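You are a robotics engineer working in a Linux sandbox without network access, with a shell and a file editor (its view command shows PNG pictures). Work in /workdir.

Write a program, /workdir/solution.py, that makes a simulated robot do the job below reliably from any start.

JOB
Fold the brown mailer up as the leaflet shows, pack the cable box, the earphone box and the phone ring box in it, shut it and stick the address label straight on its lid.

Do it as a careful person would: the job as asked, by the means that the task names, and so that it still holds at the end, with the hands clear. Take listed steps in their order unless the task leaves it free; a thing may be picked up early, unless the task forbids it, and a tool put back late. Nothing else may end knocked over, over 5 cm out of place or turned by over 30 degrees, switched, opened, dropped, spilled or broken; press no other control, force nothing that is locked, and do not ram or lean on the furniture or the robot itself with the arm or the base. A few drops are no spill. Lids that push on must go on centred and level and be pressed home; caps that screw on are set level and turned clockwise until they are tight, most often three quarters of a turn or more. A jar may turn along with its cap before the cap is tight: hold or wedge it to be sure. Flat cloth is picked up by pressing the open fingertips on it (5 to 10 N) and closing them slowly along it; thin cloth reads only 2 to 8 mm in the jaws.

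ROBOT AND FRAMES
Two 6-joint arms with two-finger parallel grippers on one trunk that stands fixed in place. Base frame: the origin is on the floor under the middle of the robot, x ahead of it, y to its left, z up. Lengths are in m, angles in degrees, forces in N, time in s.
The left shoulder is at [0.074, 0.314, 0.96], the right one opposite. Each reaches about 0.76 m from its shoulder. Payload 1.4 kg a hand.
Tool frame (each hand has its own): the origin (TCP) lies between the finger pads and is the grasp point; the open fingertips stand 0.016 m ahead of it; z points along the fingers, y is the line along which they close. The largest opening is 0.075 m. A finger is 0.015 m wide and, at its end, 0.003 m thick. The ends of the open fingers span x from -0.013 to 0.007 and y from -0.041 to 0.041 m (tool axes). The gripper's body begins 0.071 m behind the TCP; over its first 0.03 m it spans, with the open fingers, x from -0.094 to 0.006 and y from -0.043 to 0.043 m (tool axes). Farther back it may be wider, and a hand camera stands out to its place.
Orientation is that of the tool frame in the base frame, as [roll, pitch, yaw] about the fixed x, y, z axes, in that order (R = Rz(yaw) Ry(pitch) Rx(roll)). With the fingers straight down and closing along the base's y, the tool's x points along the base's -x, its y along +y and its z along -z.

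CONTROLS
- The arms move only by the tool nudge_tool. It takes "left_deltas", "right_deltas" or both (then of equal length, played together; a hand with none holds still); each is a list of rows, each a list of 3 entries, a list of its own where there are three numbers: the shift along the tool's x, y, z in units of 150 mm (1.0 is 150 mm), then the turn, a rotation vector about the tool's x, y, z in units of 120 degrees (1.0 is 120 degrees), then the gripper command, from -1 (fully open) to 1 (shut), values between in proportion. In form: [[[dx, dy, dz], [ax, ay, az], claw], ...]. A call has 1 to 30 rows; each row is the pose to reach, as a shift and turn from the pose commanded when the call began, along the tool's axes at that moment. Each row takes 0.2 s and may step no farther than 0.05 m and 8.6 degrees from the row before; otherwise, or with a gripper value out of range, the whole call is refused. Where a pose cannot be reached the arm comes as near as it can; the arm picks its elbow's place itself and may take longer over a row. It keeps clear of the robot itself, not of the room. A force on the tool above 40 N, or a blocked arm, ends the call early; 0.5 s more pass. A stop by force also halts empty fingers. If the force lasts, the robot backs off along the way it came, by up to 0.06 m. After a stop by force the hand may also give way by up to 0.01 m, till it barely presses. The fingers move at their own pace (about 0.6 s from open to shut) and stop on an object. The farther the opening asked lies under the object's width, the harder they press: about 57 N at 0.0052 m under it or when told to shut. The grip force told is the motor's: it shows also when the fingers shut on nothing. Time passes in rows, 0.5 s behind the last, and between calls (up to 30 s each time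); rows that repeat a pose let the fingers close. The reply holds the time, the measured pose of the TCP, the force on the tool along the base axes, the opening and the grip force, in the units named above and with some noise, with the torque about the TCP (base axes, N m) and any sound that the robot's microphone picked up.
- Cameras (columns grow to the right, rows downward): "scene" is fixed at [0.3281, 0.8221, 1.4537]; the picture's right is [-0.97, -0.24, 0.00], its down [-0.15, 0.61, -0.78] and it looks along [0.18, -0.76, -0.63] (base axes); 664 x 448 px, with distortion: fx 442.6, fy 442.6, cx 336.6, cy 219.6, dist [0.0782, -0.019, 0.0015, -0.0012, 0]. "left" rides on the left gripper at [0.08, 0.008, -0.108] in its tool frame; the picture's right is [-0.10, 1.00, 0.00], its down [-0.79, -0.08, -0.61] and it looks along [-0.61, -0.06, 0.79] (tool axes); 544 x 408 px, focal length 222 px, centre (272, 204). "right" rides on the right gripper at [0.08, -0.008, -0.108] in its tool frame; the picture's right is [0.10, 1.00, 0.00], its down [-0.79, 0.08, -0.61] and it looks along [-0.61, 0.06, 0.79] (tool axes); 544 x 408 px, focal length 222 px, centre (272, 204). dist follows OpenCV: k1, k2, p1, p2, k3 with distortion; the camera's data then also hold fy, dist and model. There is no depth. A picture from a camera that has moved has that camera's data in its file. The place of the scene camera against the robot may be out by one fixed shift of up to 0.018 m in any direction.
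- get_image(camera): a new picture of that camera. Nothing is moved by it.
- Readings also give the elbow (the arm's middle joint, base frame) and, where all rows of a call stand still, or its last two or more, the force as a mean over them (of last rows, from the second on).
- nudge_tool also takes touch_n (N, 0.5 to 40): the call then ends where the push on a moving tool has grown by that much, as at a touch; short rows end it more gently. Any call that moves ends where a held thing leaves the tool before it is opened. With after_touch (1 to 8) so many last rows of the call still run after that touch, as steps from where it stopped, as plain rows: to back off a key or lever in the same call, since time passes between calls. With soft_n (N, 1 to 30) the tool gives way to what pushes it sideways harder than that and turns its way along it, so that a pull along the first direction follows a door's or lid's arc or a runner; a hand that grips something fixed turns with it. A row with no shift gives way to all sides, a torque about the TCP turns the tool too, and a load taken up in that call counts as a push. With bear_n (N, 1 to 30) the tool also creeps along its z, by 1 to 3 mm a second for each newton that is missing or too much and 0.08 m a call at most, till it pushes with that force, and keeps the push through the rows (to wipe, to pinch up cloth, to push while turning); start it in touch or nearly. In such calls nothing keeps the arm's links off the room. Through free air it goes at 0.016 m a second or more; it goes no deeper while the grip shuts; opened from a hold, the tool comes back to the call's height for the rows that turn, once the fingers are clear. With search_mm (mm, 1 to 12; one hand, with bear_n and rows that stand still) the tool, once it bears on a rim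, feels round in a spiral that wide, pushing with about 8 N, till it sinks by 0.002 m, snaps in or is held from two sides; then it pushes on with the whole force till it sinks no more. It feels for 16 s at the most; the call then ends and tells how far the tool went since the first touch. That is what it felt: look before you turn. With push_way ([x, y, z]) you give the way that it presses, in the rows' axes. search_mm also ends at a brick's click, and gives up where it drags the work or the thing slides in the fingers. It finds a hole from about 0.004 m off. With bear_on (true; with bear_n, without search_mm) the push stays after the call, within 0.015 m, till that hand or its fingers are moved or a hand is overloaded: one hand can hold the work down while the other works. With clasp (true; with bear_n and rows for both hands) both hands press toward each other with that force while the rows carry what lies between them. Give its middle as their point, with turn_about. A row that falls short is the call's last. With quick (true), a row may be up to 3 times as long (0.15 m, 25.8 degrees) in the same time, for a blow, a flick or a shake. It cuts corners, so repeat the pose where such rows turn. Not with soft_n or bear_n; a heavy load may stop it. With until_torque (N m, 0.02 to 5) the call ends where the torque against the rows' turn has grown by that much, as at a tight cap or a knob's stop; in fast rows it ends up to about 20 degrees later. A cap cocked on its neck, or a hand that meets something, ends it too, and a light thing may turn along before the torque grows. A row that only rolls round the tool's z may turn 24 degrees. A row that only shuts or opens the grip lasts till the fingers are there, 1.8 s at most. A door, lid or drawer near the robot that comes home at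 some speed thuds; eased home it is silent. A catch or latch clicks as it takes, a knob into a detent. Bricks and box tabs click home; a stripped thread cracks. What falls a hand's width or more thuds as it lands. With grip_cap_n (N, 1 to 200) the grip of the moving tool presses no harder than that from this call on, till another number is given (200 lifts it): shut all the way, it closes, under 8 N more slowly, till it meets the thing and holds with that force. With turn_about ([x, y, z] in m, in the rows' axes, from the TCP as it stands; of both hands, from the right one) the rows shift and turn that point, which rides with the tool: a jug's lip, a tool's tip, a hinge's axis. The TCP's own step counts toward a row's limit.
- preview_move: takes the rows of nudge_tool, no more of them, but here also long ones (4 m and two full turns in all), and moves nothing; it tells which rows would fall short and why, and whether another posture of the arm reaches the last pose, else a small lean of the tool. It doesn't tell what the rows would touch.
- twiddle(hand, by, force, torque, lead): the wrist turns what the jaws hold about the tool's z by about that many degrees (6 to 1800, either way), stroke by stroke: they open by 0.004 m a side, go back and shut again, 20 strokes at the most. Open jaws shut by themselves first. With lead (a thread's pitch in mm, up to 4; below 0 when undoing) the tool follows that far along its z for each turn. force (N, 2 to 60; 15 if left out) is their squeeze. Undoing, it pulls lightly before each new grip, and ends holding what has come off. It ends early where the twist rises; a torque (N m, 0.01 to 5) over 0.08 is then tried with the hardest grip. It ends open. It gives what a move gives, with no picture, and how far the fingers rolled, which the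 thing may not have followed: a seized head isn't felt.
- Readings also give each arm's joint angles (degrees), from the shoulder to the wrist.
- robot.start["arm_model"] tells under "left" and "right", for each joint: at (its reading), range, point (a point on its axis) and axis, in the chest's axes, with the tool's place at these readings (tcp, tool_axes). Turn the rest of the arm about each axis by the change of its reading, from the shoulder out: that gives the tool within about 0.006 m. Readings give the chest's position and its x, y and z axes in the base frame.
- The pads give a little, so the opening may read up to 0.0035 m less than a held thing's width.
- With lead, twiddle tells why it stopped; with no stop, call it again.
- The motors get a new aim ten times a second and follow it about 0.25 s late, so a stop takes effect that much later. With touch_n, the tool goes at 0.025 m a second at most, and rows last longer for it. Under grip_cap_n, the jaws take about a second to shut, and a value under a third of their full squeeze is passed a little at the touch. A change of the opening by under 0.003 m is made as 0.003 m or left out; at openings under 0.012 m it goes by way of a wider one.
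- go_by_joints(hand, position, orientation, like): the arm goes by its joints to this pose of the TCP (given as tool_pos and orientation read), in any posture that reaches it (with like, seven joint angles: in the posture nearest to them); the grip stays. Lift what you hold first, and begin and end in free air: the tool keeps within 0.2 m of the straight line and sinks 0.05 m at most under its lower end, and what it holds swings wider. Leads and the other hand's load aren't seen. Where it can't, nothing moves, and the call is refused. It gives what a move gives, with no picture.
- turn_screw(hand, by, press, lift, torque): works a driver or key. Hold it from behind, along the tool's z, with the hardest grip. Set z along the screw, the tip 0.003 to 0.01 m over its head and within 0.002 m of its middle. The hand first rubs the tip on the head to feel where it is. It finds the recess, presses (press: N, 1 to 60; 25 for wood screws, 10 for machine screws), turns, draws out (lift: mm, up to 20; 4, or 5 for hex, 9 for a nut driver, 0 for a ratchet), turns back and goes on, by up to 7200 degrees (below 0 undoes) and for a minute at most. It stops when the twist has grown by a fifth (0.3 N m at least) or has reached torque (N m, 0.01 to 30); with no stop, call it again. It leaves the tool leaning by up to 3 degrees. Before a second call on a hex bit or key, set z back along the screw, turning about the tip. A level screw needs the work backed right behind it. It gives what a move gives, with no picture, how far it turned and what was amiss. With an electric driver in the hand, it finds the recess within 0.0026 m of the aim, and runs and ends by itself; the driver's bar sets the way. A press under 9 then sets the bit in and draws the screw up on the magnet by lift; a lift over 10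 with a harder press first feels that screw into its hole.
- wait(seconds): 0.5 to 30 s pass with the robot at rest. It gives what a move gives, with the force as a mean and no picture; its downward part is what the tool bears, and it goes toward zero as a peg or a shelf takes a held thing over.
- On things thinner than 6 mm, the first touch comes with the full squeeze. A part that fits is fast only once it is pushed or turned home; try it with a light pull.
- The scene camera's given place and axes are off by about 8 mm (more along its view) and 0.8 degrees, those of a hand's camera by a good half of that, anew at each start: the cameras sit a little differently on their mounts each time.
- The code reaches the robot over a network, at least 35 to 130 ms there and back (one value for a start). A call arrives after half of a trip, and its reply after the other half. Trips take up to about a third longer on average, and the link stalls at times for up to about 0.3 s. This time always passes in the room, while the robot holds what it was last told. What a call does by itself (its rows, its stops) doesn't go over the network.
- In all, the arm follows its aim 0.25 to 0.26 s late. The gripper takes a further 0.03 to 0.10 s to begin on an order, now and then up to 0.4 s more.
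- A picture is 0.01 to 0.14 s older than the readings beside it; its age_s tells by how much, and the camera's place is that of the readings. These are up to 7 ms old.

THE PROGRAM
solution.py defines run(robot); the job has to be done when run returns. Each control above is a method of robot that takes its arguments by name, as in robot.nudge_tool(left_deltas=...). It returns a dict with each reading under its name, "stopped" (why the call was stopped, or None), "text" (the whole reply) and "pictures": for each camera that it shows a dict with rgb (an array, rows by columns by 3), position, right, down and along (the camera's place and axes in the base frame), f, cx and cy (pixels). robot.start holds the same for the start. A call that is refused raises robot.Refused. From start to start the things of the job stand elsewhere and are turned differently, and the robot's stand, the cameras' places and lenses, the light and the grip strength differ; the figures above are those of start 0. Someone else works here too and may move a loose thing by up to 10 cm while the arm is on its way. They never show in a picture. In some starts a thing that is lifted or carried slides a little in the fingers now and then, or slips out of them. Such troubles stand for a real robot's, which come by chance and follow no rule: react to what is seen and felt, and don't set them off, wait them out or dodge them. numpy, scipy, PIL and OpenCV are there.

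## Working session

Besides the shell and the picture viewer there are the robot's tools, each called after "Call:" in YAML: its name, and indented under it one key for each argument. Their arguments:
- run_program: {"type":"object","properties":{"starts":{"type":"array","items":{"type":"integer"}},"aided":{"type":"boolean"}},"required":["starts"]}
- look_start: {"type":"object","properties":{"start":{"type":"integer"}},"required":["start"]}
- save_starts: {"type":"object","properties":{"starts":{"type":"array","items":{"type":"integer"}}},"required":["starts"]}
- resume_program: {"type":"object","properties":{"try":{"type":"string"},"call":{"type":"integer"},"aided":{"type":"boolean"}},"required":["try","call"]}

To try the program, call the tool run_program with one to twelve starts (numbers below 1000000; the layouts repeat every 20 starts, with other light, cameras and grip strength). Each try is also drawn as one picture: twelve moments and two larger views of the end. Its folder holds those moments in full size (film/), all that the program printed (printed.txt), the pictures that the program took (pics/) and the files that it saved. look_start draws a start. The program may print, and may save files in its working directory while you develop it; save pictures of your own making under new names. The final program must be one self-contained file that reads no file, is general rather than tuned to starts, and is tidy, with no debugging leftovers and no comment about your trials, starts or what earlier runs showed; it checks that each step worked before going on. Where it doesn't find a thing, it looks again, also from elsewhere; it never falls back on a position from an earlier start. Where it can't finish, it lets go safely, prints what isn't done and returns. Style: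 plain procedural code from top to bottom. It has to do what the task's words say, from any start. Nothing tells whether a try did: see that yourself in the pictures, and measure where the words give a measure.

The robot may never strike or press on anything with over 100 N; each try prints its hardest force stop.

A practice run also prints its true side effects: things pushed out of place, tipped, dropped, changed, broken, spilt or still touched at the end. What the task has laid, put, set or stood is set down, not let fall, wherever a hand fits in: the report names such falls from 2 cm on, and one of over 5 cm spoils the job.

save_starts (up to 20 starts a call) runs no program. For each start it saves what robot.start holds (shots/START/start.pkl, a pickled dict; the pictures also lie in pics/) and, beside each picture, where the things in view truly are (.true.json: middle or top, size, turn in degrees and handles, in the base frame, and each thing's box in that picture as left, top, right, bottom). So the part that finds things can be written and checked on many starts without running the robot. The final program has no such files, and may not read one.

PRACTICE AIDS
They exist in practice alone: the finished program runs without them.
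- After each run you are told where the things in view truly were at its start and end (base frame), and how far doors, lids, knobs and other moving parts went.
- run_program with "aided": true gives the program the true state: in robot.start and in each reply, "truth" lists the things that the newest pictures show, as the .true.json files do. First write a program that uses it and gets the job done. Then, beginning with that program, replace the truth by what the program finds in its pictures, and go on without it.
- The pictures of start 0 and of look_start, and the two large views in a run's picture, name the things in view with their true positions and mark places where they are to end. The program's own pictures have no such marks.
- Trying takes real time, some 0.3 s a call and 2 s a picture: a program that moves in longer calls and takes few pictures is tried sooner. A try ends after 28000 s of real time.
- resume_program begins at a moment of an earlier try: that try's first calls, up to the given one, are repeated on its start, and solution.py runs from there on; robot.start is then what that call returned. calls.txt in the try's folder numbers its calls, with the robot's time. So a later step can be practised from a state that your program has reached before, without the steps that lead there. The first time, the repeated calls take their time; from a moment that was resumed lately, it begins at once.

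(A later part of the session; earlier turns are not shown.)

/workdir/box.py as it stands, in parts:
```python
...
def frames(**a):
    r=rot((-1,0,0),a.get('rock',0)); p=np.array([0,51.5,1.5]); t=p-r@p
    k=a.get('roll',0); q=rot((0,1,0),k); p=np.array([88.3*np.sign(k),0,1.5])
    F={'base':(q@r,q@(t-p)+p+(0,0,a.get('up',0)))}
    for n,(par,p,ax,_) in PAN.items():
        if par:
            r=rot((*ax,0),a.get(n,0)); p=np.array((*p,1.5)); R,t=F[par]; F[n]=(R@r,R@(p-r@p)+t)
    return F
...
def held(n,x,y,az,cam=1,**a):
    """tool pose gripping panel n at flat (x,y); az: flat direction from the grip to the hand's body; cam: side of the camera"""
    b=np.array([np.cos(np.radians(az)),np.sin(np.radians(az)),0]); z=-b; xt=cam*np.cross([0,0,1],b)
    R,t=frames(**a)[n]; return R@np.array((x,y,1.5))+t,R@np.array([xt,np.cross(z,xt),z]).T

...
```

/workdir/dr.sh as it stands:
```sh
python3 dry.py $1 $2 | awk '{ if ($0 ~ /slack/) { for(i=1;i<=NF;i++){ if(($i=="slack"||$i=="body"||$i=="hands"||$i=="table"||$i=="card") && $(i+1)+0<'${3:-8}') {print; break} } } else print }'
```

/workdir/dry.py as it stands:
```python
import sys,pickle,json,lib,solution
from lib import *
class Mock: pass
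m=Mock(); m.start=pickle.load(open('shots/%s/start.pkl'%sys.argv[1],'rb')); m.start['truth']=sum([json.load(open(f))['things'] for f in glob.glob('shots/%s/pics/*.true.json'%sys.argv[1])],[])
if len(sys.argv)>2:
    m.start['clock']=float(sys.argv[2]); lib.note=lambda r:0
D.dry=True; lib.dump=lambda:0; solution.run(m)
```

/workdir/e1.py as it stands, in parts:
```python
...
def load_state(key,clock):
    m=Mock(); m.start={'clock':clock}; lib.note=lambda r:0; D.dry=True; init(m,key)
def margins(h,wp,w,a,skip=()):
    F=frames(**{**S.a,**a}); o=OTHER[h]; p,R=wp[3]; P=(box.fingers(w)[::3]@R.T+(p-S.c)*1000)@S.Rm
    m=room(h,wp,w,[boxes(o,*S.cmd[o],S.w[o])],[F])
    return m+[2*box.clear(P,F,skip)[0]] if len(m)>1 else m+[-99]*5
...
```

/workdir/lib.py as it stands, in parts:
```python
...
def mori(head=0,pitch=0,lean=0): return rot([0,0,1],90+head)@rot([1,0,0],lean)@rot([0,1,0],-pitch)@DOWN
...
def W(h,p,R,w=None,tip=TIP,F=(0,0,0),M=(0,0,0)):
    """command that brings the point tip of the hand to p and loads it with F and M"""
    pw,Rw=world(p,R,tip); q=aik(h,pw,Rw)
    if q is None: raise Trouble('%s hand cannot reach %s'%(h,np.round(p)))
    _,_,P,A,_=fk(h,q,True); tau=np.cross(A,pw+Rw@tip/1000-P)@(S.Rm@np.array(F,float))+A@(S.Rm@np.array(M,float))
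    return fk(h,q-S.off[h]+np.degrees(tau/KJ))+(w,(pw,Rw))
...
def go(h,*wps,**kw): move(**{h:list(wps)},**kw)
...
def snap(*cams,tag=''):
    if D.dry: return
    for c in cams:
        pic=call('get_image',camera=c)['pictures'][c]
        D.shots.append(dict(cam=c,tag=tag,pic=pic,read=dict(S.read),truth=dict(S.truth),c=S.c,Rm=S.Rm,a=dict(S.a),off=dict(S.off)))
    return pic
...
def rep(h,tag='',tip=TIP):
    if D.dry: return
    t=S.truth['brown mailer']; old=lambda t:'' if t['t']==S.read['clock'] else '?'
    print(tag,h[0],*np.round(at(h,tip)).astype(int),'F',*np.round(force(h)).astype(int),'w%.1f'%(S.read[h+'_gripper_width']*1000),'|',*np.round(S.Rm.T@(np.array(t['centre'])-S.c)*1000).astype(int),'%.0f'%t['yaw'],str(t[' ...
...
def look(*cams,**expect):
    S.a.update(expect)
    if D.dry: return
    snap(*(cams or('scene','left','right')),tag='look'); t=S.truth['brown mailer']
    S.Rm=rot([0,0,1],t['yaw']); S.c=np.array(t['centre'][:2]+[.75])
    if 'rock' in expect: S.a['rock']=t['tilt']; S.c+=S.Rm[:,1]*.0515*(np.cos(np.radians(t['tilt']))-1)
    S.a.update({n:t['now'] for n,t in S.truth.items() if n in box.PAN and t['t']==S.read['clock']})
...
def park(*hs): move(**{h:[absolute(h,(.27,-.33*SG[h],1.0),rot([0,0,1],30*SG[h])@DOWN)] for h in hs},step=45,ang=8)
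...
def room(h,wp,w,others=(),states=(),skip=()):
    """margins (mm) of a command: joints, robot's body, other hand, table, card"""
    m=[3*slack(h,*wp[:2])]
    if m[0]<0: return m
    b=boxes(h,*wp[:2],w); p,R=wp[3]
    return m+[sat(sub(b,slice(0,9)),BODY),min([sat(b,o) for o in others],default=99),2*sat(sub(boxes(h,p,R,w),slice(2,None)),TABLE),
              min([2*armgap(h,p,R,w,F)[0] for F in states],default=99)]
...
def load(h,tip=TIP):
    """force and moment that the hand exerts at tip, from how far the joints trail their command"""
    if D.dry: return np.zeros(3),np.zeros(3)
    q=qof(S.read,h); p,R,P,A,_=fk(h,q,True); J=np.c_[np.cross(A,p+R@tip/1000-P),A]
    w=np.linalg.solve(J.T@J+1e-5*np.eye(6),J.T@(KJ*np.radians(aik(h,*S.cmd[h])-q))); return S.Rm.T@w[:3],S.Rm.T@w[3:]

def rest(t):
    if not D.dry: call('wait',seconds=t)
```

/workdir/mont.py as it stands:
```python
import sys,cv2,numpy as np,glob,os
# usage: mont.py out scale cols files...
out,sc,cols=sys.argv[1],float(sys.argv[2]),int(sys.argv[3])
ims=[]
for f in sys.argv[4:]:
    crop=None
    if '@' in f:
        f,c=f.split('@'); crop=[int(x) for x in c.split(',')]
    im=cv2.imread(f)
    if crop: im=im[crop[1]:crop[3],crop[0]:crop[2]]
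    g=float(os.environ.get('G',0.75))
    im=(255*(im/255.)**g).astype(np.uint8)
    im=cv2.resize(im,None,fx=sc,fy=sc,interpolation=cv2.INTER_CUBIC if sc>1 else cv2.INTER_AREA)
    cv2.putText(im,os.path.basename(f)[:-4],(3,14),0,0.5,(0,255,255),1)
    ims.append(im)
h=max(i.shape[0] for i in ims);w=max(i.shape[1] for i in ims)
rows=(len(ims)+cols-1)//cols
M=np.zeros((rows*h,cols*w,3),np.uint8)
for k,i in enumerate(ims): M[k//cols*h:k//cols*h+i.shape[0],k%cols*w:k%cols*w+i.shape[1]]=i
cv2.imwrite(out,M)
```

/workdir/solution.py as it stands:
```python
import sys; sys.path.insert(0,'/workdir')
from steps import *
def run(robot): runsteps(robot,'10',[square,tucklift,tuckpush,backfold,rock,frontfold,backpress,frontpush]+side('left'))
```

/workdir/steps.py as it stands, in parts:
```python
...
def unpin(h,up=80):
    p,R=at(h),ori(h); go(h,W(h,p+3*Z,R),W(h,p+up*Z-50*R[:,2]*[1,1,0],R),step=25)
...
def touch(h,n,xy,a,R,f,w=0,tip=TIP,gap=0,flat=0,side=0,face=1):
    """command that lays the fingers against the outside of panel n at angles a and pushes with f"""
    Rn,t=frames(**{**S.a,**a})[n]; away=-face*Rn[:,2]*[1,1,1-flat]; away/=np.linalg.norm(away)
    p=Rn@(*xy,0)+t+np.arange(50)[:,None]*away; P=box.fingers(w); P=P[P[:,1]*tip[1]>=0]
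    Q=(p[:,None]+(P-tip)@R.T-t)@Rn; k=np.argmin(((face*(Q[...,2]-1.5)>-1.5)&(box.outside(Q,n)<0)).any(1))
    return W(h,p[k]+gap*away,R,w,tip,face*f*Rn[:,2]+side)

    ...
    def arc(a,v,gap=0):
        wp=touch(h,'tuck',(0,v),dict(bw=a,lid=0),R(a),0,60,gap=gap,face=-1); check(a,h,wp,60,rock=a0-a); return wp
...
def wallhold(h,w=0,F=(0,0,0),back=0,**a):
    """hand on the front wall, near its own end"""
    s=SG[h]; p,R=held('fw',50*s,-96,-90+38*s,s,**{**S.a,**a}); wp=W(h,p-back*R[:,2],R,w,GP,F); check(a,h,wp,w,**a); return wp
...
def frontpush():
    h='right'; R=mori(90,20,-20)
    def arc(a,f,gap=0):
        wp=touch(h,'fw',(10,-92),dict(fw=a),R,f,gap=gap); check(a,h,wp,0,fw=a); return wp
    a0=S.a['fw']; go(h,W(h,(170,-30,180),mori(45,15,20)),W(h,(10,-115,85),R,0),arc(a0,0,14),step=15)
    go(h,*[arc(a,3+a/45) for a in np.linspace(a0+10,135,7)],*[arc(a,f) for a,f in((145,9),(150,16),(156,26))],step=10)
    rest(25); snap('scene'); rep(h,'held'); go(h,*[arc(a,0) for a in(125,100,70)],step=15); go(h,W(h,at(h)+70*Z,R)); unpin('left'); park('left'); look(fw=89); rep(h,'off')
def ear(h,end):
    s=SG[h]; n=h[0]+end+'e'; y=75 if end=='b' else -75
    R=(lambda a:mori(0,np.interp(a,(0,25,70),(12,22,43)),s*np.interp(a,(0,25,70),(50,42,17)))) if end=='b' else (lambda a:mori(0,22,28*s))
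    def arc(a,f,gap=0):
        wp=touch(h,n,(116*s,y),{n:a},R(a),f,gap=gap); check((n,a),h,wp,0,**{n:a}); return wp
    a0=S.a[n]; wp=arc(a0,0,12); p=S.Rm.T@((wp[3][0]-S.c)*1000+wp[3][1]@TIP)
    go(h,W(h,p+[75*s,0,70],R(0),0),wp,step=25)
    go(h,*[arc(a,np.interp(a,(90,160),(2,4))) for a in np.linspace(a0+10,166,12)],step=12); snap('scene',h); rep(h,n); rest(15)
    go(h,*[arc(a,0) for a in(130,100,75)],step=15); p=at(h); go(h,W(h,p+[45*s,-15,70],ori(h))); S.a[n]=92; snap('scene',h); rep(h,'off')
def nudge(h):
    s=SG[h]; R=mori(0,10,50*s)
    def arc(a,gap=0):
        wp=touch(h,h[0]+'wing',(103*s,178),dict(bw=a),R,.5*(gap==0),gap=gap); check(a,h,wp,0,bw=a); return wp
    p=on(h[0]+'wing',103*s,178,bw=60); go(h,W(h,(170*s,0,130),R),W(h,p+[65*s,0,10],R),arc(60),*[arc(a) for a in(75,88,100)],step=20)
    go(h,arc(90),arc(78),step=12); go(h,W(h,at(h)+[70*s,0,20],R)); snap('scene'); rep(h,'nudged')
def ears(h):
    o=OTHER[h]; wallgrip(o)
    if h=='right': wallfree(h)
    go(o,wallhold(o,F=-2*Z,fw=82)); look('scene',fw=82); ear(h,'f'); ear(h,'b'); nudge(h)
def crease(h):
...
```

Call:
resume_program:
  try: "055_start10"
  call: 65
  aided: true

```text
start 10: the program ran to its end; ended at 262 s after 53 calls; force stops 0; side effects: ob box front is still touched; picture: runs/056_start10/film.png
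truly, at the start (base frame, m): brown mailer middle [0.42, -0.037, 0.751], turned -96.0 degrees; cable box middle [0.519, 0.364, 0.762], turned 41.0 degrees; brown mailer inside top [0.424, -0.037, 0.753], turned -96.0 degrees; earphone box middle [0.568, 0.303, 0.762], turned 33.0 degrees; phone ring box middle [0.616, 0.242, 0.762], turned 44.0 degrees; address label middle [0.511, -0.415, 0.825], turned -90.0 degrees; brown mailer right front ear middle [0.33, -0.135, 0.751], turned to -0.0 degrees (shut 90.0, open 0.0); brown mailer front wall middle [0.34, -0.028, 0.751], turned to 0.0 degrees (shut 90.0, open 0.0); brown mailer right outer wall middle [0.407, -0.153, 0.751], turned to -0.0 degrees (shut 90.0, open 0.0); brown mailer right wall top middle [0.404, -0.185, 0.751], turned to -0.0 degrees (shut 90.0, open 0.0); brown mailer right inner wall middle [0.4, -0.217, 0.751], turned to -0.0 degrees (shut 90.0, open 0.0); brown mailer left front ear middle [0.353, 0.079, 0.751], turned to -0.0 degrees (shut 90.0, open 0.0); brown mailer right back ear middle [0.487, -0.152, 0.751], turned to 0.0 degrees (shut 90.0, open 0.0); brown mailer back wall middle [0.5, -0.045, 0.751], turned to -0.0 degrees (shut 90.0, open 0.0); brown mailer left outer wall middle [0.433, 0.08, 0.751], turned to -0.0 degrees (shut 90.0, open 0.0); brown mailer left wall top middle [0.436, 0.112, 0.751], turned to -0.0 degrees (shut 90.0, open 0.0)
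truly, at the end (base frame, m): brown mailer middle [0.399, -0.037, 0.752], turned -87.0 degrees; cable box middle [0.519, 0.364, 0.762], turned 41.0 degrees; brown mailer inside top [0.403, -0.036, 0.753], turned -87.0 degrees; earphone box middle [0.568, 0.303, 0.762], turned 33.0 degrees; phone ring box middle [0.616, 0.242, 0.762], turned 44.0 degrees; address label middle [0.511, -0.415, 0.825], turned -90.0 degrees; brown mailer front wall middle [0.344, -0.04, 0.78], turned to 82.8 degrees (shut 90.0, open 0.0); brown mailer right front ear middle [0.336, -0.143, 0.777], turned to -38.6 degrees (shut 90.0, open 0.0); brown mailer right outer wall middle [0.406, -0.154, 0.752], turned to 0.2 degrees (shut 90.0, open 0.0); brown mailer back wall middle [0.447, -0.034, 0.78], turned to 97.2 degrees (shut 90.0, open 0.0); brown mailer right lid wing middle [0.442, -0.132, 0.859], turned to 0.1 degrees (shut 90.0, open 0.0); brown mailer lid middle [0.436, -0.034, 0.858], turned to 1.1 degrees (shut 90.0, open 0.0); brown mailer right back ear middle [0.468, -0.134, 0.781], turned to -44.4 degrees (shut 90.0, open 0.0); brown mailer right inner wall middle [0.409, -0.218, 0.752], turned to 0.0 degrees (shut 90.0, open 0.0); brown mailer left front ear middle [0.325, 0.062, 0.777], turned to -38.6 degrees (shut 90.0, open 0.0); brown mailer tuck flap middle [0.425, -0.035, 0.933], turned to 0.4 degrees (shut 90.0, open 0.0)
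truly, parts that move: brown mailer right front ear turns from 90 (shut) to 0 (open) degrees: -0 at the start, -69.5 to -0 on the way, -38.6 at the end; brown mailer front wall turns from 90 (shut) to 0 (open) degrees: 0 at the start, -0.4 to 160 on the way, 82.8 at the end; brown mailer right outer wall turns from 90 (shut) to 0 (open) degrees: -0 at the start, -0 to 1.2 on the way, 0.2 at the end; brown mailer right wall top turns from 90 (shut) to 0 (open) degrees: -0 at the start, -0 to 0.1 on the way, 0.1 at the end; brown mailer right inner wall turns from 90 (shut) to 0 (open) degrees: -0 at the start, -0 to -0 on the way, 0 at the end; brown mailer left front ear turns from 90 (shut) to 0 (open) degrees: -0 at the start, -69.5 to -0 on the way, -38.6 at the end; brown mailer right back ear turns from 90 (shut) to 0 (open) degrees: 0 at the start, -77.6 to 0.6 on the way, -44.4 at the end; brown mailer back wall turns from 90 (shut) to 0 (open) degrees: -0 at the start, -0 to 162.2 on the way, 97.2 at the end
resumed /workdir/st/10_130.90.pkl 130.9
== before frontfold call 66
grip r 50 2 141 F 0 0 1 w2.5 | 0 36 51 -91 71 | bw=71
down [0.004 0.002 0.   ] r 51 -47 47 F 0 -2 1 w2.5 | 0 0 2 -89 0 | bw=69 fw=98
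== before backpress call 79
  best pin ((-190, 0), 90, 35, 0) [137. 121. 187.  62.  36.]
pin [ 1.  3. 15.] [-3. -3.  0.] l -197 -7 0 F 1 3 23 w74.8 | 0 0 2 -89 0 | bw=69 fw=98
free r 88 -88 88 F -1 1 0 w39.5 | 0 0 2 -89 0 | bw=68 fw=57
pressed r 30 6 22 F -1 8 16 w0.0 | 0 0 1 -89 0 | bw=152 fw=57 lbe=-40 rbe=-40
held r 30 2 15 F -1 7 16 w0.0 | 0 0 1 -89 0 | bw=162 fw=50 lbe=-40? rbe=-78
off r 121 99 175 F 0 -2 0 w0.0 | 0 0 2 -90 0 | bw=99 fw=48 lbe=-44 rbe=-44
== before frontpush call 98
held r 11 -14 13 F -4 -5 12 w0.0 | 0 9 1 -87 0 | bw=100 fw=160 lbe=-44 lfe=-70 rbe=-44? rfe=-70
off r 7 -84 101 F 1 0 -1 w0.0 | 0 0 1 -87 0 | bw=100 fw=96 lbe=-44? lfe=-39 rbe=-44? rfe=-39
== before ears left call 110
grip r 48 -47 49 F 0 0 2 w2.5 | 0 3 1 -87 0 | bw=97 fw=96 lbe=-44? lfe=-39 rbe=-44 rfe=-39
  !! ['left'] {'slack': 11, 'body': -13, 'hands': 75}
TROUBLE left hand would fall short: row 15, 16 (row 15: the arm would meet the robot's body; short by 0.015 m and 0.0 degrees; no clear posture reaches the last pose from here; it does with the tool turned by
```

```bash
cd /workdir; cat >> steps.py <<'E'
def letgo(): unpin('left'); park('left'); look()
E
sed -i 's/backpress,frontpush\]/backpress,letgo]/' solution.py; ls -t st | head -3; sh dr.sh 10 $(ls -t st | sed -n 2p | sed 's/10_//;s/.pkl//')
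```

```text
10_256.40.pkl
10_208.70.pkl
10_148.40.pkl
resumed /workdir/st/10_208.70.pkl 208.7
== letgo
== ears left
   {} slack -3
   ('lfe', -1.3) slack 27 body 2 hands 100 table 42 card 37(2) fingers
   ('lfe', np.float64(37.3)) slack 37 body 52 hands 88 table 47 card 5(2) fingers lfe:0
   ('lfe', np.float64(51.60000000000001)) slack 40 body 59 hands 81 table 49 card -2(2) fingers lfe:0
   ('lfe', np.float64(65.9)) slack 41 body 61 hands 76 table 49 card -5(2) fingers lfe:1
   ('lfe', np.float64(80.2)) slack 43 body 61 hands 71 table 50 card -7(2) fingers lfe:0
   ('lfe', np.float64(94.50000000000001)) slack 44 body 60 hands 66 table 50 card -7(2) fingers lfe:1
   ('lfe', np.float64(108.80000000000001)) slack 44 body 58 hands 60 table 50 card -9(2) fingers lfe:0 lwing:9
   ('lfe', np.float64(123.10000000000001)) slack 45 body 53 hands 55 table 50 card -7(2) fingers lfe:0 lwing:10
   ('lfe', np.float64(137.4)) slack 45 body 47 hands 52 table 49 card -5(2) fingers fw:9 lfe:1
   ('lfe', np.float64(151.7)) slack 45 body 40 hands 52 table 49 card -2(2) fingers fw:6 lfe:1
   ('lfe', np.float64(166.0)) slack 44 body 33 hands 52 table 48 card -0(2) fingers fw:2 lfe:1
   ('lfe', 130) slack 45 body 56 hands 60 table 49 card -6(2) fingers lfe:0
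   ('lfe', 100) slack 44 body 59 hands 73 table 50 card -7(2) fingers lfe:0 lwing:9
   ('lfe', 75) slack 42 body 56 hands 83 table 49 card -6(2) fingers lfe:1
   ('lbe', np.float64(1.9545454545454533)) slack 45 body 149 hands 116 table 19 card 3(2) fingers lbe:1
   ('lbe', np.float64(20.18181818181818)) slack 52 body 121 hands 111 table 23 card -4(2) fingers lbe:0
   ('lbe', np.float64(38.40909090909091)) slack 45 body 99 hands 94 table 31 card -10(2) fingers lbe:1
   ('lbe', np.float64(56.636363636363626)) slack 40 body 81 hands 77 table 31 card -12(2) fingers lbe:0 lwing:9
   ('lbe', np.float64(74.86363636363636)) slack 39 body 71 hands 61 table 19 card -11(2) fingers lbe:0 lwing:6
   ('lbe', np.float64(93.0909090909091)) slack 41 body 72 hands 48 table 19 card -9(2) fingers lbe:1 lfe:1 lwing:9
   ('lbe', np.float64(111.31818181818181)) slack 43 body 77 hands 41 table 19 card -9(2) fingers lbe:1 lfe:-1 lwing:9
   ('lbe', np.float64(129.54545454545453)) slack 46 body 87 hands 29 table 20 card -12(2) fingers lbe:1 lfe:-0 lwing:4
   ('lbe', np.float64(147.77272727272725)) slack 49 body 99 hands 23 table 21 card -12(2) fingers lid:4 lbe:1 lfe:-0 lwing:-1
   ('lbe', np.float64(166.0)) slack 51 body 110 hands 25 table 22 card -15(3) fingers bw:5 lid:-1 lbe:0 lfe:4 lwing:-1
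   ('lbe', 130) slack 45 body 76 hands 39 table 20 card -12(2) fingers lbe:1 lfe:-0 lwing:3
   ('lbe', 100) slack 41 body 70 hands 57 table 19 card -9(2) fingers lbe:1 lfe:-1 lwing:9
   ('lbe', 75) slack 39 body 73 hands 71 table 19 card -11(2) fingers lbe:0 lwing:6
== crease left
   {'roll': 0, 'fw': 91, 'low': 22} slack 47 body 118 hands 309 table 56 card -1(8) fingers fw:-1 rfe:8
== sidelift left
   88.0 slack 49 body 90 hands 72 table 132 card 7(2) fingers liw:1
== sideroll left
   (40, 66) slack 48 body 77 hands 55 table 114 card -2(2) fingers liw:0
   (60, 66) slack 50 body 71 hands 45 table 108 card -10(2) fingers tuck:2 liw:1
   (80, 66) slack 53 body 64 hands 42 table 97 card -12(2) fingers tuck:-0 liw:0
   (95, 66) slack 53 body 59 hands 43 table 88 card -10(2) fingers tuck:2 liw:1
== end
```

View /workdir/runs/056_start10/film.png

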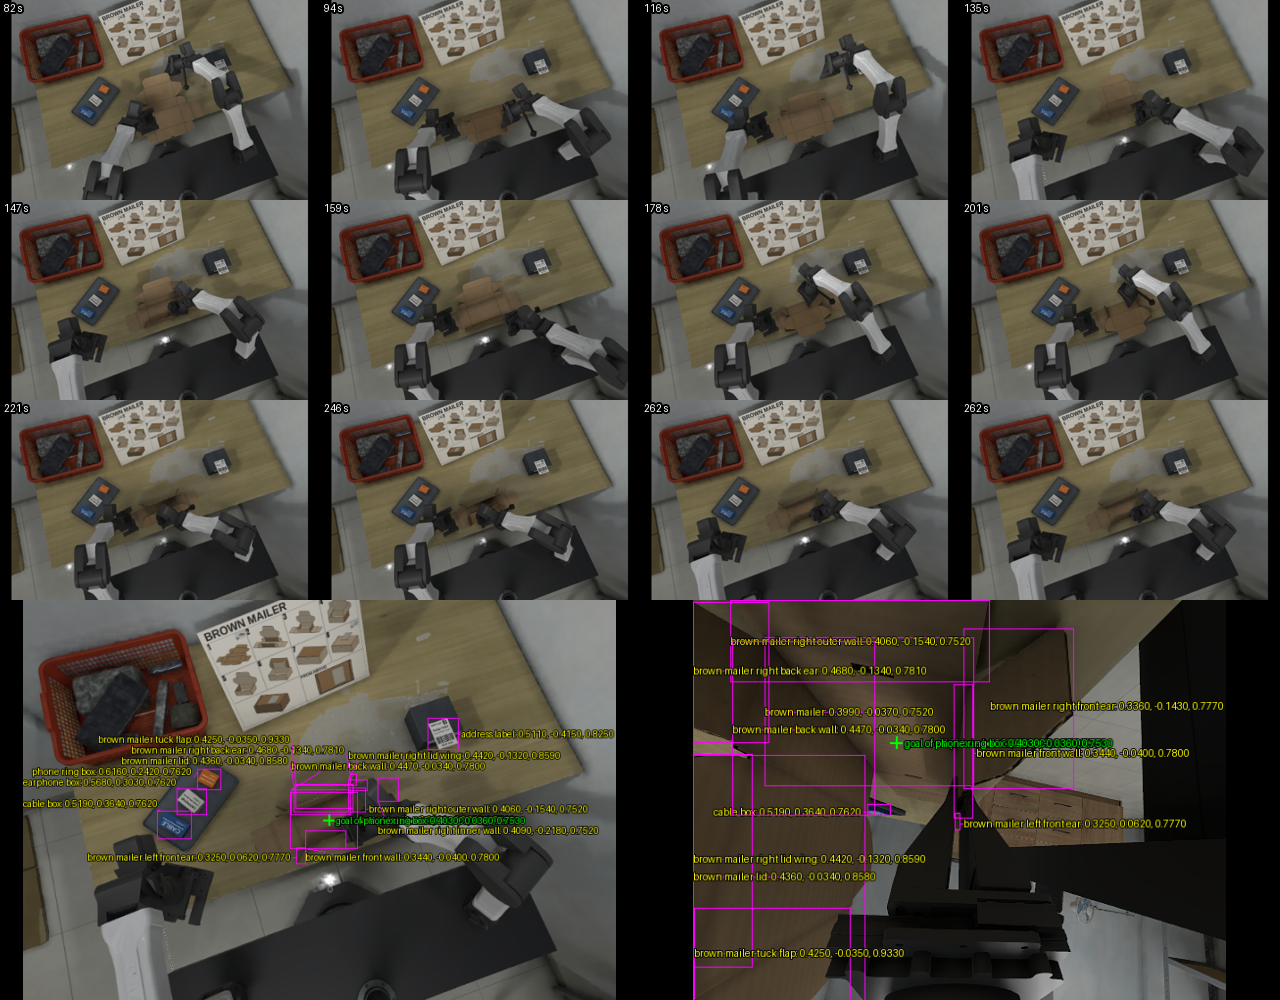

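```bash
cd /workdir; cat e1.py; cat > e3.py <<'E'
from e1 import *
load_state('st/10_208.70.pkl') if 0 else None
for k,v in pickle.load(open('st/10_208.70.pkl','rb')).items(): setattr(S,k,v)
D.dry=True
for fw in(42,50,60,82,100):
  for az in(20,30,38,46,54):
    o=[]
    for back in(0,40,75):
        p,R=held('fw',50,-96,-90+az,1,**{**S.a,'fw':fw}); 
        try: m=room('right',W('right',p-back*R[:,2],R,50,GP),50,states=[frames(**{**S.a,'fw':fw})])
        except Trouble: m=[-99]
        o.append(np.round(m).astype(int))
    print(fw,az,*o)
E
python3 e3.py
```

```text
import sys,pickle,json,lib
from steps import *
class Mock: pass
def load_state(key,clock):
    m=Mock(); m.start={'clock':clock}; lib.note=lambda r:0; D.dry=True; init(m,key)
def margins(h,wp,w,a,skip=()):
    F=frames(**{**S.a,**a}); o=OTHER[h]; p,R=wp[3]; P=(box.fingers(w)[::3]@R.T+(p-S.c)*1000)@S.Rm
    m=room(h,wp,w,[boxes(o,*S.cmd[o],S.w[o])],[F])
    return m+[2*box.clear(P,F,skip)[0]] if len(m)>1 else m+[-99]*5
if __name__=='__main__':
    load_state('10',float(sys.argv[1])); S.a['bw']=75
    h='left'
    for n,y in(('lfe',-75),('lbe',75)):
        res=[]
        for o in itertools.product((-90,-60,-30,0,30),(0,15,30,45),(-45,-30,-15,0)):
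            try: M=np.array([margins(h,touch(h,n,(-116,y),{n:a},mori(*o),0,gap=g),0,{n:a},(n,)) for a,g in((0,12),(45,0),(90,0),(125,0),(160,0))])
            except Trouble: continue
            res.append((M.min(),o,M.min(0).round(),M.min(1).round()))
        for r in sorted(res,key=lambda r:-r[0])[:6]: print(n,*r[1:])
42 20 [51  9 99 32 55] [ 35   2  99  82 127] [ 27 -14  99 126 197]
42 30 [31  8 99 25 46] [  9  -9  99  72 111] [-6]
42 38 [20 -2 99 19 40] [-5] [-25]
42 46 [-20] [-38] [-61]
42 54 [-51] [-75] [-100]
50 20 [62 31 99 62 55] [ 50  15  99 120 127] [ 45  14  99 170 189]
50 30 [42 32 99 54 46] [ 25   3  99 107 111] [ 15  -3  99 154 167]
50 38 [30 14 99 47 40] [  9 -17  99  95  95] [-3]
50 46 [23  3 99 38 31] [  1 -28  99  81  81] [-14]
50 54 [16 -2 99 15 19] [0] [-14]
60 20 [83 54 99 98 55] [ 75  47  99 163 127] [ 73  47  99 220 145]
60 30 [63 50 99 89 46] [ 52  41  99 149 111] [ 47  42  99 202 145]
60 38 [50 42 99 81 40] [ 37  18  99 135  95] [ 31  20  99 183 135]
60 46 [41 31 99 54 31] [ 27   7  99 102  81] [ 21   6  99 144 135]
60 54 [37 26 99 22 19] [23  9 99 62 61] [ 17   4  99  98 127]
82 20 [145 105  99 165  24] [146 105  99 240  61] [151 105  99 305  61]
82 30 [126 105  99 147  36] [125 105  99 215  61] [129 105  99 275  61]
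82 38 [113 105  99 109  40] [111 106  99 172  61] [114 106  99 226  61]
82 46 [102 106  99  72  31] [100 106  99 127  61] [104 106  99 175  61]
82 54 [ 93 106  99  35  19] [ 92 106  99  81  59] [ 97 106  99 122  61]
100 20 [144 137  99 160 -35] [119 143  99 234 -23] [ 97 149  99 299 -23]
100 30 [167 136  99 139 -28] [140 142  99 208 -24] [116 147  99 267 -19]
100 38 [148 136  99 102 -13] [146 141  99 165 -24] [129 146  99 219 -19]
100 46 [125 135  99  65 -13] [123 140  99 120 -23] [122 144  99 168   6]
100 54 [103 134  99  28 -13] [ 99 138  99  74 -21] [ 98 142  99 115  13]
```

```bash
cd /workdir; cat > e3.py <<'E'
from e1 import *
for k,v in pickle.load(open('st/10_148.40.pkl','rb')).items(): setattr(S,k,v)
D.dry=True
print(S.a)
for x in(.34,.385):
 for y in(-.14,-.04,.05):
  S.c=np.array([x,y,.75]); o=[]
  for fw in(110,120,130,135):
        p,R=held('fw',50,-96,-90+38,1,**{**S.a,'fw':fw}); 
        try: m=room('right',W('right',p,R,0,GP),0,states=[frames(**{**S.a,'fw':fw})])
        except Trouble: m=[-99]
        o.append(np.round(m).astype(int))
  print(x,y,*o)
E
python3 e3.py
```

```text
{'rfe': 0.0, 'row': 0.9, 'rwt': 0.0, 'riw': -0.0, 'lfe': -1.3, 'rbe': 0.6, 'lwt': -0.1, 'liw': 0.1, 'low': -0.0, 'bw': 68.8, 'fw': 97.7, 'lbe': -1.3, 'lid': 0.3, 'tuck': 0.2, 'rwing': 0.1, 'lwing': 0.0, 'rock': 0}
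0.34 -0.14 [107 107  99  88  20] [ 84 124  99  71 -24] [ 46 142  99  47 -37] [ 27 150  99  29 -44]
0.34 -0.04 [135 107  99  88  36] [120 124  99  71 -18] [ 76 142  99  47 -36] [ 53 150  99  29 -38]
0.34 0.05 [139 106  99  88  34] [121 124  99  71 -20] [100 141  99  47 -21] [ 75 150  99  29 -33]
0.385 -0.14 [103 152  99  88  20] [ 61 169  99  71 -25] [ 19 186  99  47 -38] [-3]
0.385 -0.04 [136 152  99  88  27] [ 92 169  99  71 -12] [ 44 186  99  47 -34] [ 18 195  99  29 -39]
0.385 0.05 [137 151  99  88  32] [112 168  99  71 -19] [ 60 186  99  47 -25] [ 30 194  99  29 -34]
```

```bash
cd /workdir; python3 - <<'E'
s=open('steps.py').read()
s=s.replace("np.linspace(a0+10,135,7)],*[arc(a,f) for a,f in((145,9),(150,16),(156,26))],step=10)","np.linspace(a0+10,135,7)],step=10)")
s=s.replace("rest(25); snap('scene'); rep(h,'held'); go(h,*[arc(a,0) for a in(125,100,70)]","rest(10); snap('scene'); rep(h,'held'); go(h,*[arc(a,0) for a in(115,90,60)]")
open('steps.py','w').write(s)
E
sed -i 's/backpress,letgo\]/backpress,frontpush]/' solution.py
```

```text
(no output)
```

Call:
resume_program:
  try: "056_start10"
  call: 98
  aided: true

```text
start 10: the program ran to its end; ended at 245 s after 21 calls; force stops 0; side effects: ob box front is still touched; picture: runs/057_start10/film.png
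truly, at the start (base frame, m): brown mailer middle [0.42, -0.037, 0.751], turned -96.0 degrees; cable box middle [0.519, 0.364, 0.762], turned 41.0 degrees; brown mailer inside top [0.424, -0.037, 0.753], turned -96.0 degrees; earphone box middle [0.568, 0.303, 0.762], turned 33.0 degrees; phone ring box middle [0.616, 0.242, 0.762], turned 44.0 degrees; address label middle [0.511, -0.415, 0.825], turned -90.0 degrees; brown mailer right front ear middle [0.33, -0.135, 0.751], turned to -0.0 degrees (shut 90.0, open 0.0); brown mailer front wall middle [0.34, -0.028, 0.751], turned to 0.0 degrees (shut 90.0, open 0.0); brown mailer right outer wall middle [0.407, -0.153, 0.751], turned to -0.0 degrees (shut 90.0, open 0.0); brown mailer right wall top middle [0.404, -0.185, 0.751], turned to -0.0 degrees (shut 90.0, open 0.0); brown mailer right inner wall middle [0.4, -0.217, 0.751], turned to -0.0 degrees (shut 90.0, open 0.0); brown mailer left front ear middle [0.353, 0.079, 0.751], turned to -0.0 degrees (shut 90.0, open 0.0); brown mailer right back ear middle [0.487, -0.152, 0.751], turned to 0.0 degrees (shut 90.0, open 0.0); brown mailer back wall middle [0.5, -0.045, 0.751], turned to -0.0 degrees (shut 90.0, open 0.0); brown mailer left outer wall middle [0.433, 0.08, 0.751], turned to -0.0 degrees (shut 90.0, open 0.0); brown mailer left wall top middle [0.436, 0.112, 0.751], turned to -0.0 degrees (shut 90.0, open 0.0)
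truly, at the end (base frame, m): brown mailer middle [0.396, -0.036, 0.752], turned -87.0 degrees; cable box middle [0.519, 0.364, 0.762], turned 41.0 degrees; brown mailer inside top [0.4, -0.036, 0.753], turned -87.0 degrees; earphone box middle [0.568, 0.303, 0.762], turned 33.0 degrees; phone ring box middle [0.616, 0.242, 0.762], turned 44.0 degrees; address label middle [0.511, -0.415, 0.825], turned -90.0 degrees; brown mailer front wall middle [0.341, -0.039, 0.78], turned to 81.7 degrees (shut 90.0, open 0.0); brown mailer right front ear middle [0.347, -0.147, 0.779], turned to 0.0 degrees (shut 90.0, open 0.0); brown mailer right outer wall middle [0.403, -0.154, 0.752], turned to 0.4 degrees (shut 90.0, open 0.0); brown mailer back wall middle [0.444, -0.034, 0.78], turned to 98.2 degrees (shut 90.0, open 0.0); brown mailer right lid wing middle [0.437, -0.132, 0.858], turned to 0.1 degrees (shut 90.0, open 0.0); brown mailer lid middle [0.431, -0.034, 0.858], turned to 1.4 degrees (shut 90.0, open 0.0); brown mailer right back ear middle [0.465, -0.133, 0.781], turned to -44.4 degrees (shut 90.0, open 0.0); brown mailer right inner wall middle [0.407, -0.217, 0.752], turned to 0.0 degrees (shut 90.0, open 0.0); brown mailer left front ear middle [0.335, 0.068, 0.779], turned to -1.3 degrees (shut 90.0, open 0.0); brown mailer tuck flap middle [0.419, -0.035, 0.932], turned to 0.4 degrees (shut 90.0, open 0.0)
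truly, parts that move: brown mailer right front ear turns from 90 (shut) to 0 (open) degrees: -0 at the start, -0 to -0 on the way, 0 at the end; brown mailer front wall turns from 90 (shut) to 0 (open) degrees: 0 at the start, -0.4 to 117.4 on the way, 81.7 at the end; brown mailer right outer wall turns from 90 (shut) to 0 (open) degrees: -0 at the start, -0 to 1.2 on the way, 0.4 at the end; brown mailer right wall top turns from 90 (shut) to 0 (open) degrees: -0 at the start, -0 to 0.1 on the way, 0.1 at the end; brown mailer right inner wall turns from 90 (shut) to 0 (open) degrees: -0 at the start, -0 to -0 on the way, 0 at the end; brown mailer left front ear turns from 90 (shut) to 0 (open) degrees: -0 at the start, -1.3 to -0 on the way, -1.3 at the end; brown mailer right back ear turns from 90 (shut) to 0 (open) degrees: 0 at the start, -77.6 to 0.6 on the way, -44.4 at the end; brown mailer back wall turns from 90 (shut) to 0 (open) degrees: -0 at the start, -0 to 162.2 on the way, 98.2 at the end
resumed /workdir/st/10_208.70.pkl 208.7
== before frontpush call 99
held r 9 -30 34 F -2 -2 2 w0.0 | 0 9 2 -87 0 | bw=100 fw=117 lbe=-44 rbe=-44?
off r 8 -93 98 F -1 0 0 w0.0 | 0 0 1 -87 0 | bw=100 fw=69 lbe=-44? rbe=-44
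== before ears left call 111
grip r 49 -69 43 F 1 -1 0 w2.5 | -1 2 2 -87 0 | bw=98 fw=69 lbe=-44? rbe=-44
  !! ['left'] {'slack': 12, 'body': 1, 'hands': 99}
TROUBLE left hand would fall short: row 15 (row 15: the arm would meet the robot's body; short by 0.022 m and 0.0 degrees; no clear posture reaches the last pose from here; it does with the tool turned by [-1
```

```bash
cd /workdir; cat > e3.py <<'E'
from e1 import *
for k,v in pickle.load(open('st/10_208.70.pkl','rb')).items(): setattr(S,k,v)
D.dry=True; import steps; steps.check=lambda *a,**k:0
S.a.update(fw=82,bw=98,lfe=0,rfe=0,lid=0); S.Rm=rot(Z,-90); S.c=np.array([.39,-.04,.75])
S.cmd['right']=wallhold('right')[:2]; S.w['right']=0
h='left'
for n,y,A in(('lfe',-75,((0,12),(45,0),(90,0),(125,0),(160,0))),('lbe',75,((-44,10),(0,0),(45,0),(90,0),(125,0),(160,0)))):
  for a,g in A:
    res=[]
    for o in itertools.product((-90,-60,-30,0,30),(0,15,30,45),(-45,-30,-15,0)):
        try: M=np.array(margins(h,touch(h,n,(-116,y),{n:a},mori(*o),0,gap=g),0,{n:a},(n,)))
        except Trouble: continue
        res.append((M.min(),o,M.round().astype(int)))
    print(n,a,*['%s %s'%r[1:] for r in sorted(res,key=lambda r:-r[0])[:3]])
  S.a['lfe']=92
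E
python3 e3.py
```

```text
lfe 0 (-30, 15, -30) [142  51  77  81  70  70] (-60, 45, 0) [71 62 60 50 57 50] (-90, 45, 0) [112 100 102  50  79  49]
lfe 45 (-30, 45, -15) [84 43 73 46 53 43] (0, 30, -45) [ 75  37 103  40  42  43] (-30, 45, 0) [88 37 50 60 48 43]
lfe 90 (30, 15, -45) [81 40 87 55 26 38] (-30, 45, -15) [99 55 53 49 26 31] (0, 45, -45) [58 31 79 23 40 30]
lfe 125 (-30, 45, -30) [100  59  69  35  17  16] (0, 30, -30) [113  47  57  85  15  16] (-30, 45, -45) [101  64  96  22  15  28]
lfe 160 (-90, 45, 0) [153 134  43  59  15  15] (0, 30, 0) [189  45  10 138  20  12] (0, 30, -30) [117  43  47  84  20   6]
lbe -44 (-30, 15, -45) [118 238 118  58  45  70] (0, 0, -45) [136 227 126  65  43  74] (0, 15, -45) [159 198  91  61  43  67]
lbe 0 (-60, 30, -45) [ 70 239 128  37  28  40] (0, 0, -45) [134 192 125  55  23  43] (-30, 0, -45) [ 20 236 125  55  22  43]
lbe 45 (30, 45, -45) [88 82 71 12 14 35] (0, 45, -45) [79 90 88 10 17 33] (-30, 45, -45) [136 122 137  10  12  32]
lbe 90 (30, 30, -45) [91 71 68 26  9 18] (30, 45, -30) [119  74  54  18   1   1] (0, 45, -45) [73 73 71  5  1 25]
lbe 125 (0, 45, 0) [166  74  24  47  -7  -3] (0, 45, -45) [80 76 54  6 -7 -1] (30, 30, -45) [102  73  55  26  -9  -2]
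lbe 160 (-30, 0, -45) [ 53 216  83  49  -2  -3] (-30, 0, -30) [ 70 205  68  95 -15  -3] (30, 45, -30) [125  92  20  23 -18  24]
```

```bash
cd /workdir; python3 - <<'E'
s=open('steps.py').read()
old=s[s.index("    R=(lambda a:mori(0,np.interp(a,(0,25,70)"):s.index("    def arc(a,f,gap=0):\n        wp=touch(h,n,(116*s,y)")]
new="""    T=np.array([(-44,0,5,48),(0,0,8,48),(45,10,32,45),(90,28,32,45),(130,30,40,35)] if end=='b' else [(0,-30,15,30),(45,-18,28,33),(90,0,30,32)])
    def R(a): head,pitch,lean=[np.interp(a,T[:,0],c) for c in T.T[1:]]; return mori(-s*head,pitch,s*lean)
"""
s=s.replace(old,new).replace("go(h,W(h,p+[75*s,0,70],R(0),0),wp,step=25)","go(h,W(h,p+[75*s,0,70],R(a0),0),wp,step=25)")
open('steps.py','w').write(s)
E
ls -t st | head -1;  sh dr.sh 10 $(ls -t st | sed -n 1p | sed 's/10_//;s/.pkl//') 3
```

```text
10_239.90.pkl
resumed /workdir/st/10_239.90.pkl 239.9
== ears left
   ('lfe', np.float64(80.2)) slack 35 body 52 hands 76 table 40 card 2(2) fingers lfe:0
   ('lfe', np.float64(94.50000000000001)) slack 34 body 46 hands 68 table 40 card 2(2) fingers lfe:0
   ('lfe', np.float64(108.80000000000001)) slack 35 body 44 hands 63 table 40 card 2(2) fingers fw:10 lfe:1
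   ('lfe', np.float64(123.10000000000001)) slack 36 body 39 hands 58 table 40 card 2(2) fingers fw:8 lfe:0
   ('lfe', 100) slack 34 body 46 hands 77 table 40 card 2(2) fingers lfe:1
   ('lfe', 75) slack 34 body 49 hands 90 table 39 card 2(2) fingers lfe:1
   ('lbe', np.float64(20.18181818181818)) slack 48 body 115 hands 116 table 19 card -0(2) fingers lbe:1
   ('lbe', np.float64(38.40909090909091)) slack 36 body 87 hands 109 table 15 card -2(2) fingers lbe:0
   ('lbe', np.float64(56.636363636363626)) slack 30 body 74 hands 98 table 13 card 0(2) fingers lbe:1
   ('lbe', np.float64(93.0909090909091)) slack 30 body 71 hands 56 table 12 card 0(2) fingers lbe:0 lfe:6
   ('lbe', np.float64(111.31818181818181)) slack 36 body 77 hands 38 table 16 card -5(2) fingers lbe:0 lfe:-1
   ('lbe', np.float64(129.54545454545453)) slack 39 body 90 hands 18 table 17 card -7(2) fingers fw:1 lbe:0 lfe:-1
   ('lbe', np.float64(147.77272727272725)) slack 39 body 104 hands 5 table 18 card -12(2) fingers fw:7 lbe:0 lfe:1
   ('lbe', np.float64(166.0)) slack 39 body 119 hands -2 table 20 card -11(2) fingers bw:8 lbe:1 lfe:7
   ('lbe', 130) slack 39 body 79 hands 43 table 17 card -7(2) fingers fw:0 lbe:0 lfe:-1
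   ('lbe', 100) slack 32 body 71 hands 65 table 13 card -5(2) fingers lbe:1 lfe:0
== crease left
   {'roll': 0, 'fw': 91, 'low': 22} slack 51 body 131 hands 316 table 56 card -2(8) fingers fw:-1 rfe:8
== sidelift left
== sideroll left
   (40, 66) slack 48 body 78 hands 55 table 114 card -3(2) fingers liw:0
   (60, 66) slack 51 body 73 hands 45 table 108 card -10(2) fingers tuck:2 liw:1
   (80, 66) slack 54 body 66 hands 43 table 97 card -12(2) fingers tuck:-0 liw:0
   (95, 66) slack 54 body 60 hands 43 table 88 card -10(2) fingers tuck:2 liw:1
== end
```

```bash
cd /workdir; python3 - <<'E'
s=open('steps.py').read()
s=s.replace("(130,30,40,35)]","(130,15,38,42),(160,0,38,40)]").replace("ear(h,'f'); ear(h,'b'); nudge(h)","ear(h,'b'); ear(h,'f')")
open('steps.py','w').write(s)
E
sh dr.sh 10 239.9 0 | head -12
```

```text
resumed /workdir/st/10_239.90.pkl 239.9
== ears left
   ('lbe', np.float64(38.40909090909091)) slack 36 body 87 hands 109 table 15 card -2(2) fingers lbe:0
   ('lbe', np.float64(93.0909090909091)) slack 30 body 70 hands 59 table 11 card -1(2) fingers lbe:0 lfe:4
   ('lbe', np.float64(111.31818181818181)) slack 32 body 74 hands 54 table 12 card -7(2) fingers lbe:0 lfe:2
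   ('lbe', np.float64(129.54545454545453)) slack 35 body 84 hands 49 table 13 card -7(2) fingers lbe:1 lfe:8
   ('lbe', np.float64(147.77272727272725)) slack 39 body 103 hands 47 table 16 card -12(3) fingers lbe:1 lwing:-1
   ('lbe', np.float64(166.0)) slack 42 body 119 hands 50 table 18 card -14(3) fingers bw:1 lid:3 lbe:0 lwing:-1
   ('lbe', 130) slack 34 body 73 hands 63 table 13 card -8(2) fingers lbe:1 lfe:8
   ('lbe', 100) slack 30 body 69 hands 72 table 11 card -3(2) fingers lbe:1 lfe:3
== crease left
   {'roll': 0, 'fw': 91, 'low': 22} slack 51 body 131 hands 316 table 56 card -2(8) fingers fw:-1 rfe:8
```

Call:
resume_program:
  try: "057_start10"
  call: 111
  aided: true

```text
start 10: the program ran to its end; ended at 359 s after 75 calls; force stops 0; side effects: ob box front is still touched; picture: runs/058_start10/film.png
truly, at the start (base frame, m): brown mailer middle [0.42, -0.037, 0.751], turned -96.0 degrees; cable box middle [0.519, 0.364, 0.762], turned 41.0 degrees; brown mailer inside top [0.424, -0.037, 0.753], turned -96.0 degrees; earphone box middle [0.568, 0.303, 0.762], turned 33.0 degrees; phone ring box middle [0.616, 0.242, 0.762], turned 44.0 degrees; address label middle [0.511, -0.415, 0.825], turned -90.0 degrees; brown mailer right front ear middle [0.33, -0.135, 0.751], turned to -0.0 degrees (shut 90.0, open 0.0); brown mailer front wall middle [0.34, -0.028, 0.751], turned to 0.0 degrees (shut 90.0, open 0.0); brown mailer right outer wall middle [0.407, -0.153, 0.751], turned to -0.0 degrees (shut 90.0, open 0.0); brown mailer right wall top middle [0.404, -0.185, 0.751], turned to -0.0 degrees (shut 90.0, open 0.0); brown mailer right inner wall middle [0.4, -0.217, 0.751], turned to -0.0 degrees (shut 90.0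, open 0.0); brown mailer left front ear middle [0.353, 0.079, 0.751], turned to -0.0 degrees (shut 90.0, open 0.0); brown mailer right back ear middle [0.487, -0.152, 0.751], turned to 0.0 degrees (shut 90.0, open 0.0); brown mailer back wall middle [0.5, -0.045, 0.751], turned to -0.0 degrees (shut 90.0, open 0.0); brown mailer left outer wall middle [0.433, 0.08, 0.751], turned to -0.0 degrees (shut 90.0, open 0.0); brown mailer left wall top middle [0.436, 0.112, 0.751], turned to -0.0 degrees (shut 90.0, open 0.0)
truly, at the end (base frame, m): brown mailer middle [0.401, -0.039, 0.752], turned -87.0 degrees; cable box middle [0.519, 0.364, 0.762], turned 41.0 degrees; brown mailer inside top [0.405, -0.039, 0.753], turned -87.0 degrees; earphone box middle [0.568, 0.303, 0.762], turned 33.0 degrees; phone ring box middle [0.616, 0.242, 0.762], turned 44.0 degrees; address label middle [0.511, -0.415, 0.825], turned -90.0 degrees; brown mailer left front ear middle [0.368, 0.045, 0.779], turned to 89.5 degrees (shut 90.0, open 0.0); brown mailer left inner wall middle [0.397, 0.043, 0.783], turned to 106.2 degrees (shut 90.0, open 0.0); brown mailer left outer wall middle [0.397, 0.05, 0.781], turned to 89.8 degrees (shut 90.0, open 0.0); brown mailer left wall top middle [0.397, 0.046, 0.811], turned to 72.7 degrees (shut 90.0, open 0.0); brown mailer left back ear middle [0.429, 0.048, 0.781], turned to 89.5 degrees (shut 90.0, open 0.0); brown mailer front wall middle [0.35, -0.041, 0.78], turned to 90.3 degrees (shut 90.0, open 0.0); brown mailer right front ear middle [0.355, -0.148, 0.779], turned to 0.0 degrees (shut 90.0, open 0.0); brown mailer right outer wall middle [0.407, -0.156, 0.752], turned to 0.3 degrees (shut 90.0, open 0.0); brown mailer left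 lid wing middle [0.459, 0.062, 0.859], turned to 0.1 degrees (shut 90.0, open 0.0); brown mailer back wall middle [0.456, -0.036, 0.78], turned to 83.6 degrees (shut 90.0, open 0.0)
truly, parts that move: brown mailer right front ear turns from 90 (shut) to 0 (open) degrees: -0 at the start, -0 to -0 on the way, 0 at the end; brown mailer front wall turns from 90 (shut) to 0 (open) degrees: 0 at the start, 0 to 117.4 on the way, 90.3 at the end; brown mailer right outer wall turns from 90 (shut) to 0 (open) degrees: -0 at the start, -0 to 0.4 on the way, 0.3 at the end; brown mailer right wall top turns from 90 (shut) to 0 (open) degrees: -0 at the start, -0 to 0.1 on the way, 0.1 at the end; brown mailer right inner wall turns from 90 (shut) to 0 (open) degrees: -0 at the start, -0 to -0 on the way, 0 at the end; brown mailer left front ear turns from 90 (shut) to 0 (open) degrees: -0 at the start, -1.3 to 157.7 on the way, 89.5 at the end; brown mailer right back ear turns from 90 (shut) to 0 (open) degrees: 0 at the start, -44.5 to 0 on the way, -40.1 at the end; brown mailer back wall turns from 90 (shut) to 0 (open) degrees: -0 at the start, -0 to 99.7 on the way, 83.6 at the end
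resumed /workdir/st/10_239.90.pkl 239.9
== before ears left call 112
grip r 49 -69 43 F 0 0 1 w2.5 | 0 2 2 -87 0 | bw=98 fw=69 lbe=-44? rbe=-44
lbe l -51 57 46 F 0 -1 0 w0.0 | 3 1 3 -87 1 | bw=74 fw=83 lbe=172 rbe=-44?
off l -145 5 90 F 1 0 0 w0.0 | 3 2 2 -87 0 | bw=79 fw=82 lbe=103 rbe=-44?
lfe l -68 -32 28 F -4 3 3 w0.0 | 4 3 2 -87 0 | bw=79 fw=81 lbe=103 lfe=156 rbe=-40?
off l -141 -41 98 F 0 0 -1 w0.0 | 4 2 1 -87 0 | bw=80 fw=81 lbe=103? lfe=94 rbe=-40?
== before crease left call 135
rolled r -13 -57 124 F 1 0 1 w2.5 | -24 2 59 -88 39 | bw=80 fw=82 lbe=103? lfe=94 rbe=-40
level r 50 -54 45 F 0 -1 2 w2.5 | 0 0 2 -87 0 | bw=82 fw=90 lbe=103? lfe=94 rbe=-40
== before sidelift left call 143
up l -96 -15 109 F -2 -1 1 w0.0 | 0 0 2 -87 0 | bw=82 fw=90 lbe=103 lfe=94 liw=6 low=82 lwt=7 rbe=-40?
== before sideroll left call 148
95 l -45 -7 63 F -1 0 2 w65.8 | 1 0 2 -87 0 | bw=82 fw=90 lbe=103 lfe=94 liw=12 low=87 lwt=83
(64, 50, 27) l -61 -7 56 F -3 -2 9 w27.7 | 1 0 1 -87 0 | bw=83 fw=90 lbe=108 lfe=99 liw=40 low=91 lwt=72
    stopped in row 2 (left hand): the held thing left the tool; 
(73, 22, 17) l -70 -6 22 F 1 1 2 w17.4 | 3 1 2 -87 0 | bw=84 fw=90 lbe=90 lfe=89 liw=96 low=89 lwt=74
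(77, 22, 13) l -74 -6 22 F -1 1 4 w11.8 | 3 1 1 -87 0 | bw=84 fw=90 lbe=90 lfe=90 liw=106 low=90 lwt=70
    stopped in row 2 (left hand): the held thing left the tool; 
(80, 22, 10) l -77 -6 21 F 1 1 1 w9.8 | 3 1 2 -87 0 | bw=84 fw=90 lbe=90 lfe=90 liw=108 low=90 lwt=72
(83, 22, 0) l -82 -7 21 F 0 1 3 w8.4 | 3 1 2 -87 0 | bw=84 fw=90 lbe=90 lfe=90 liw=108 low=90 lwt=73
opened l -80 -7 24 F 0 -1 0 w39.5 | 3 1 2 -87 0 | bw=84 fw=90 lbe=90 lfe=90 liw=106 low=90 lwt=73
== before end call 183
```

```bash
cd /workdir; grep -i -n "click\|sound" runs/058_start10/calls.txt | cut -c1-200 | head; tail -22 runs/058_start10/calls.txt | cut -c1-220; ls runs/058_start10/pics | tail -8
```

```text
165 346.7 s get_image
166 346.8 s get_image
167 347.8 s nudge_tool
168 347.9 s get_image
169 348.0 s get_image
170 349.2 s nudge_tool
171 350.8 s nudge_tool
172 350.9 s get_image
173 351.0 s get_image
174 352.0 s nudge_tool
175 352.1 s get_image
176 352.2 s get_image
177 355.8 s wait
178 355.9 s get_image
179 356.9 s nudge_tool
180 357.1 s get_image
181 357.2 s get_image
182 357.3 s get_image
183 358.4 s wait
184 358.5 s get_image
185 358.6 s get_image
186 358.7 s get_image
219_right.json
219_right.png
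221_scene.json
221_scene.png
222_left.json
222_left.png
223_right.json
223_right.png
```

```bash
cd /workdir; ls runs/058_start10/pics | tail -30 | grep png | tr '\n' ' '; python3 mont.py v/a.png 1 2 runs/058_start10/pics/223_right.png runs/058_start10/pics/222_left.png
```

```text
202_scene.png 203_right.png 205_scene.png 206_right.png 209_scene.png 210_right.png 212_scene.png 213_right.png 215_left.png 217_scene.png 218_left.png 219_right.png 221_scene.png 222_left.png 223_right.png 
```

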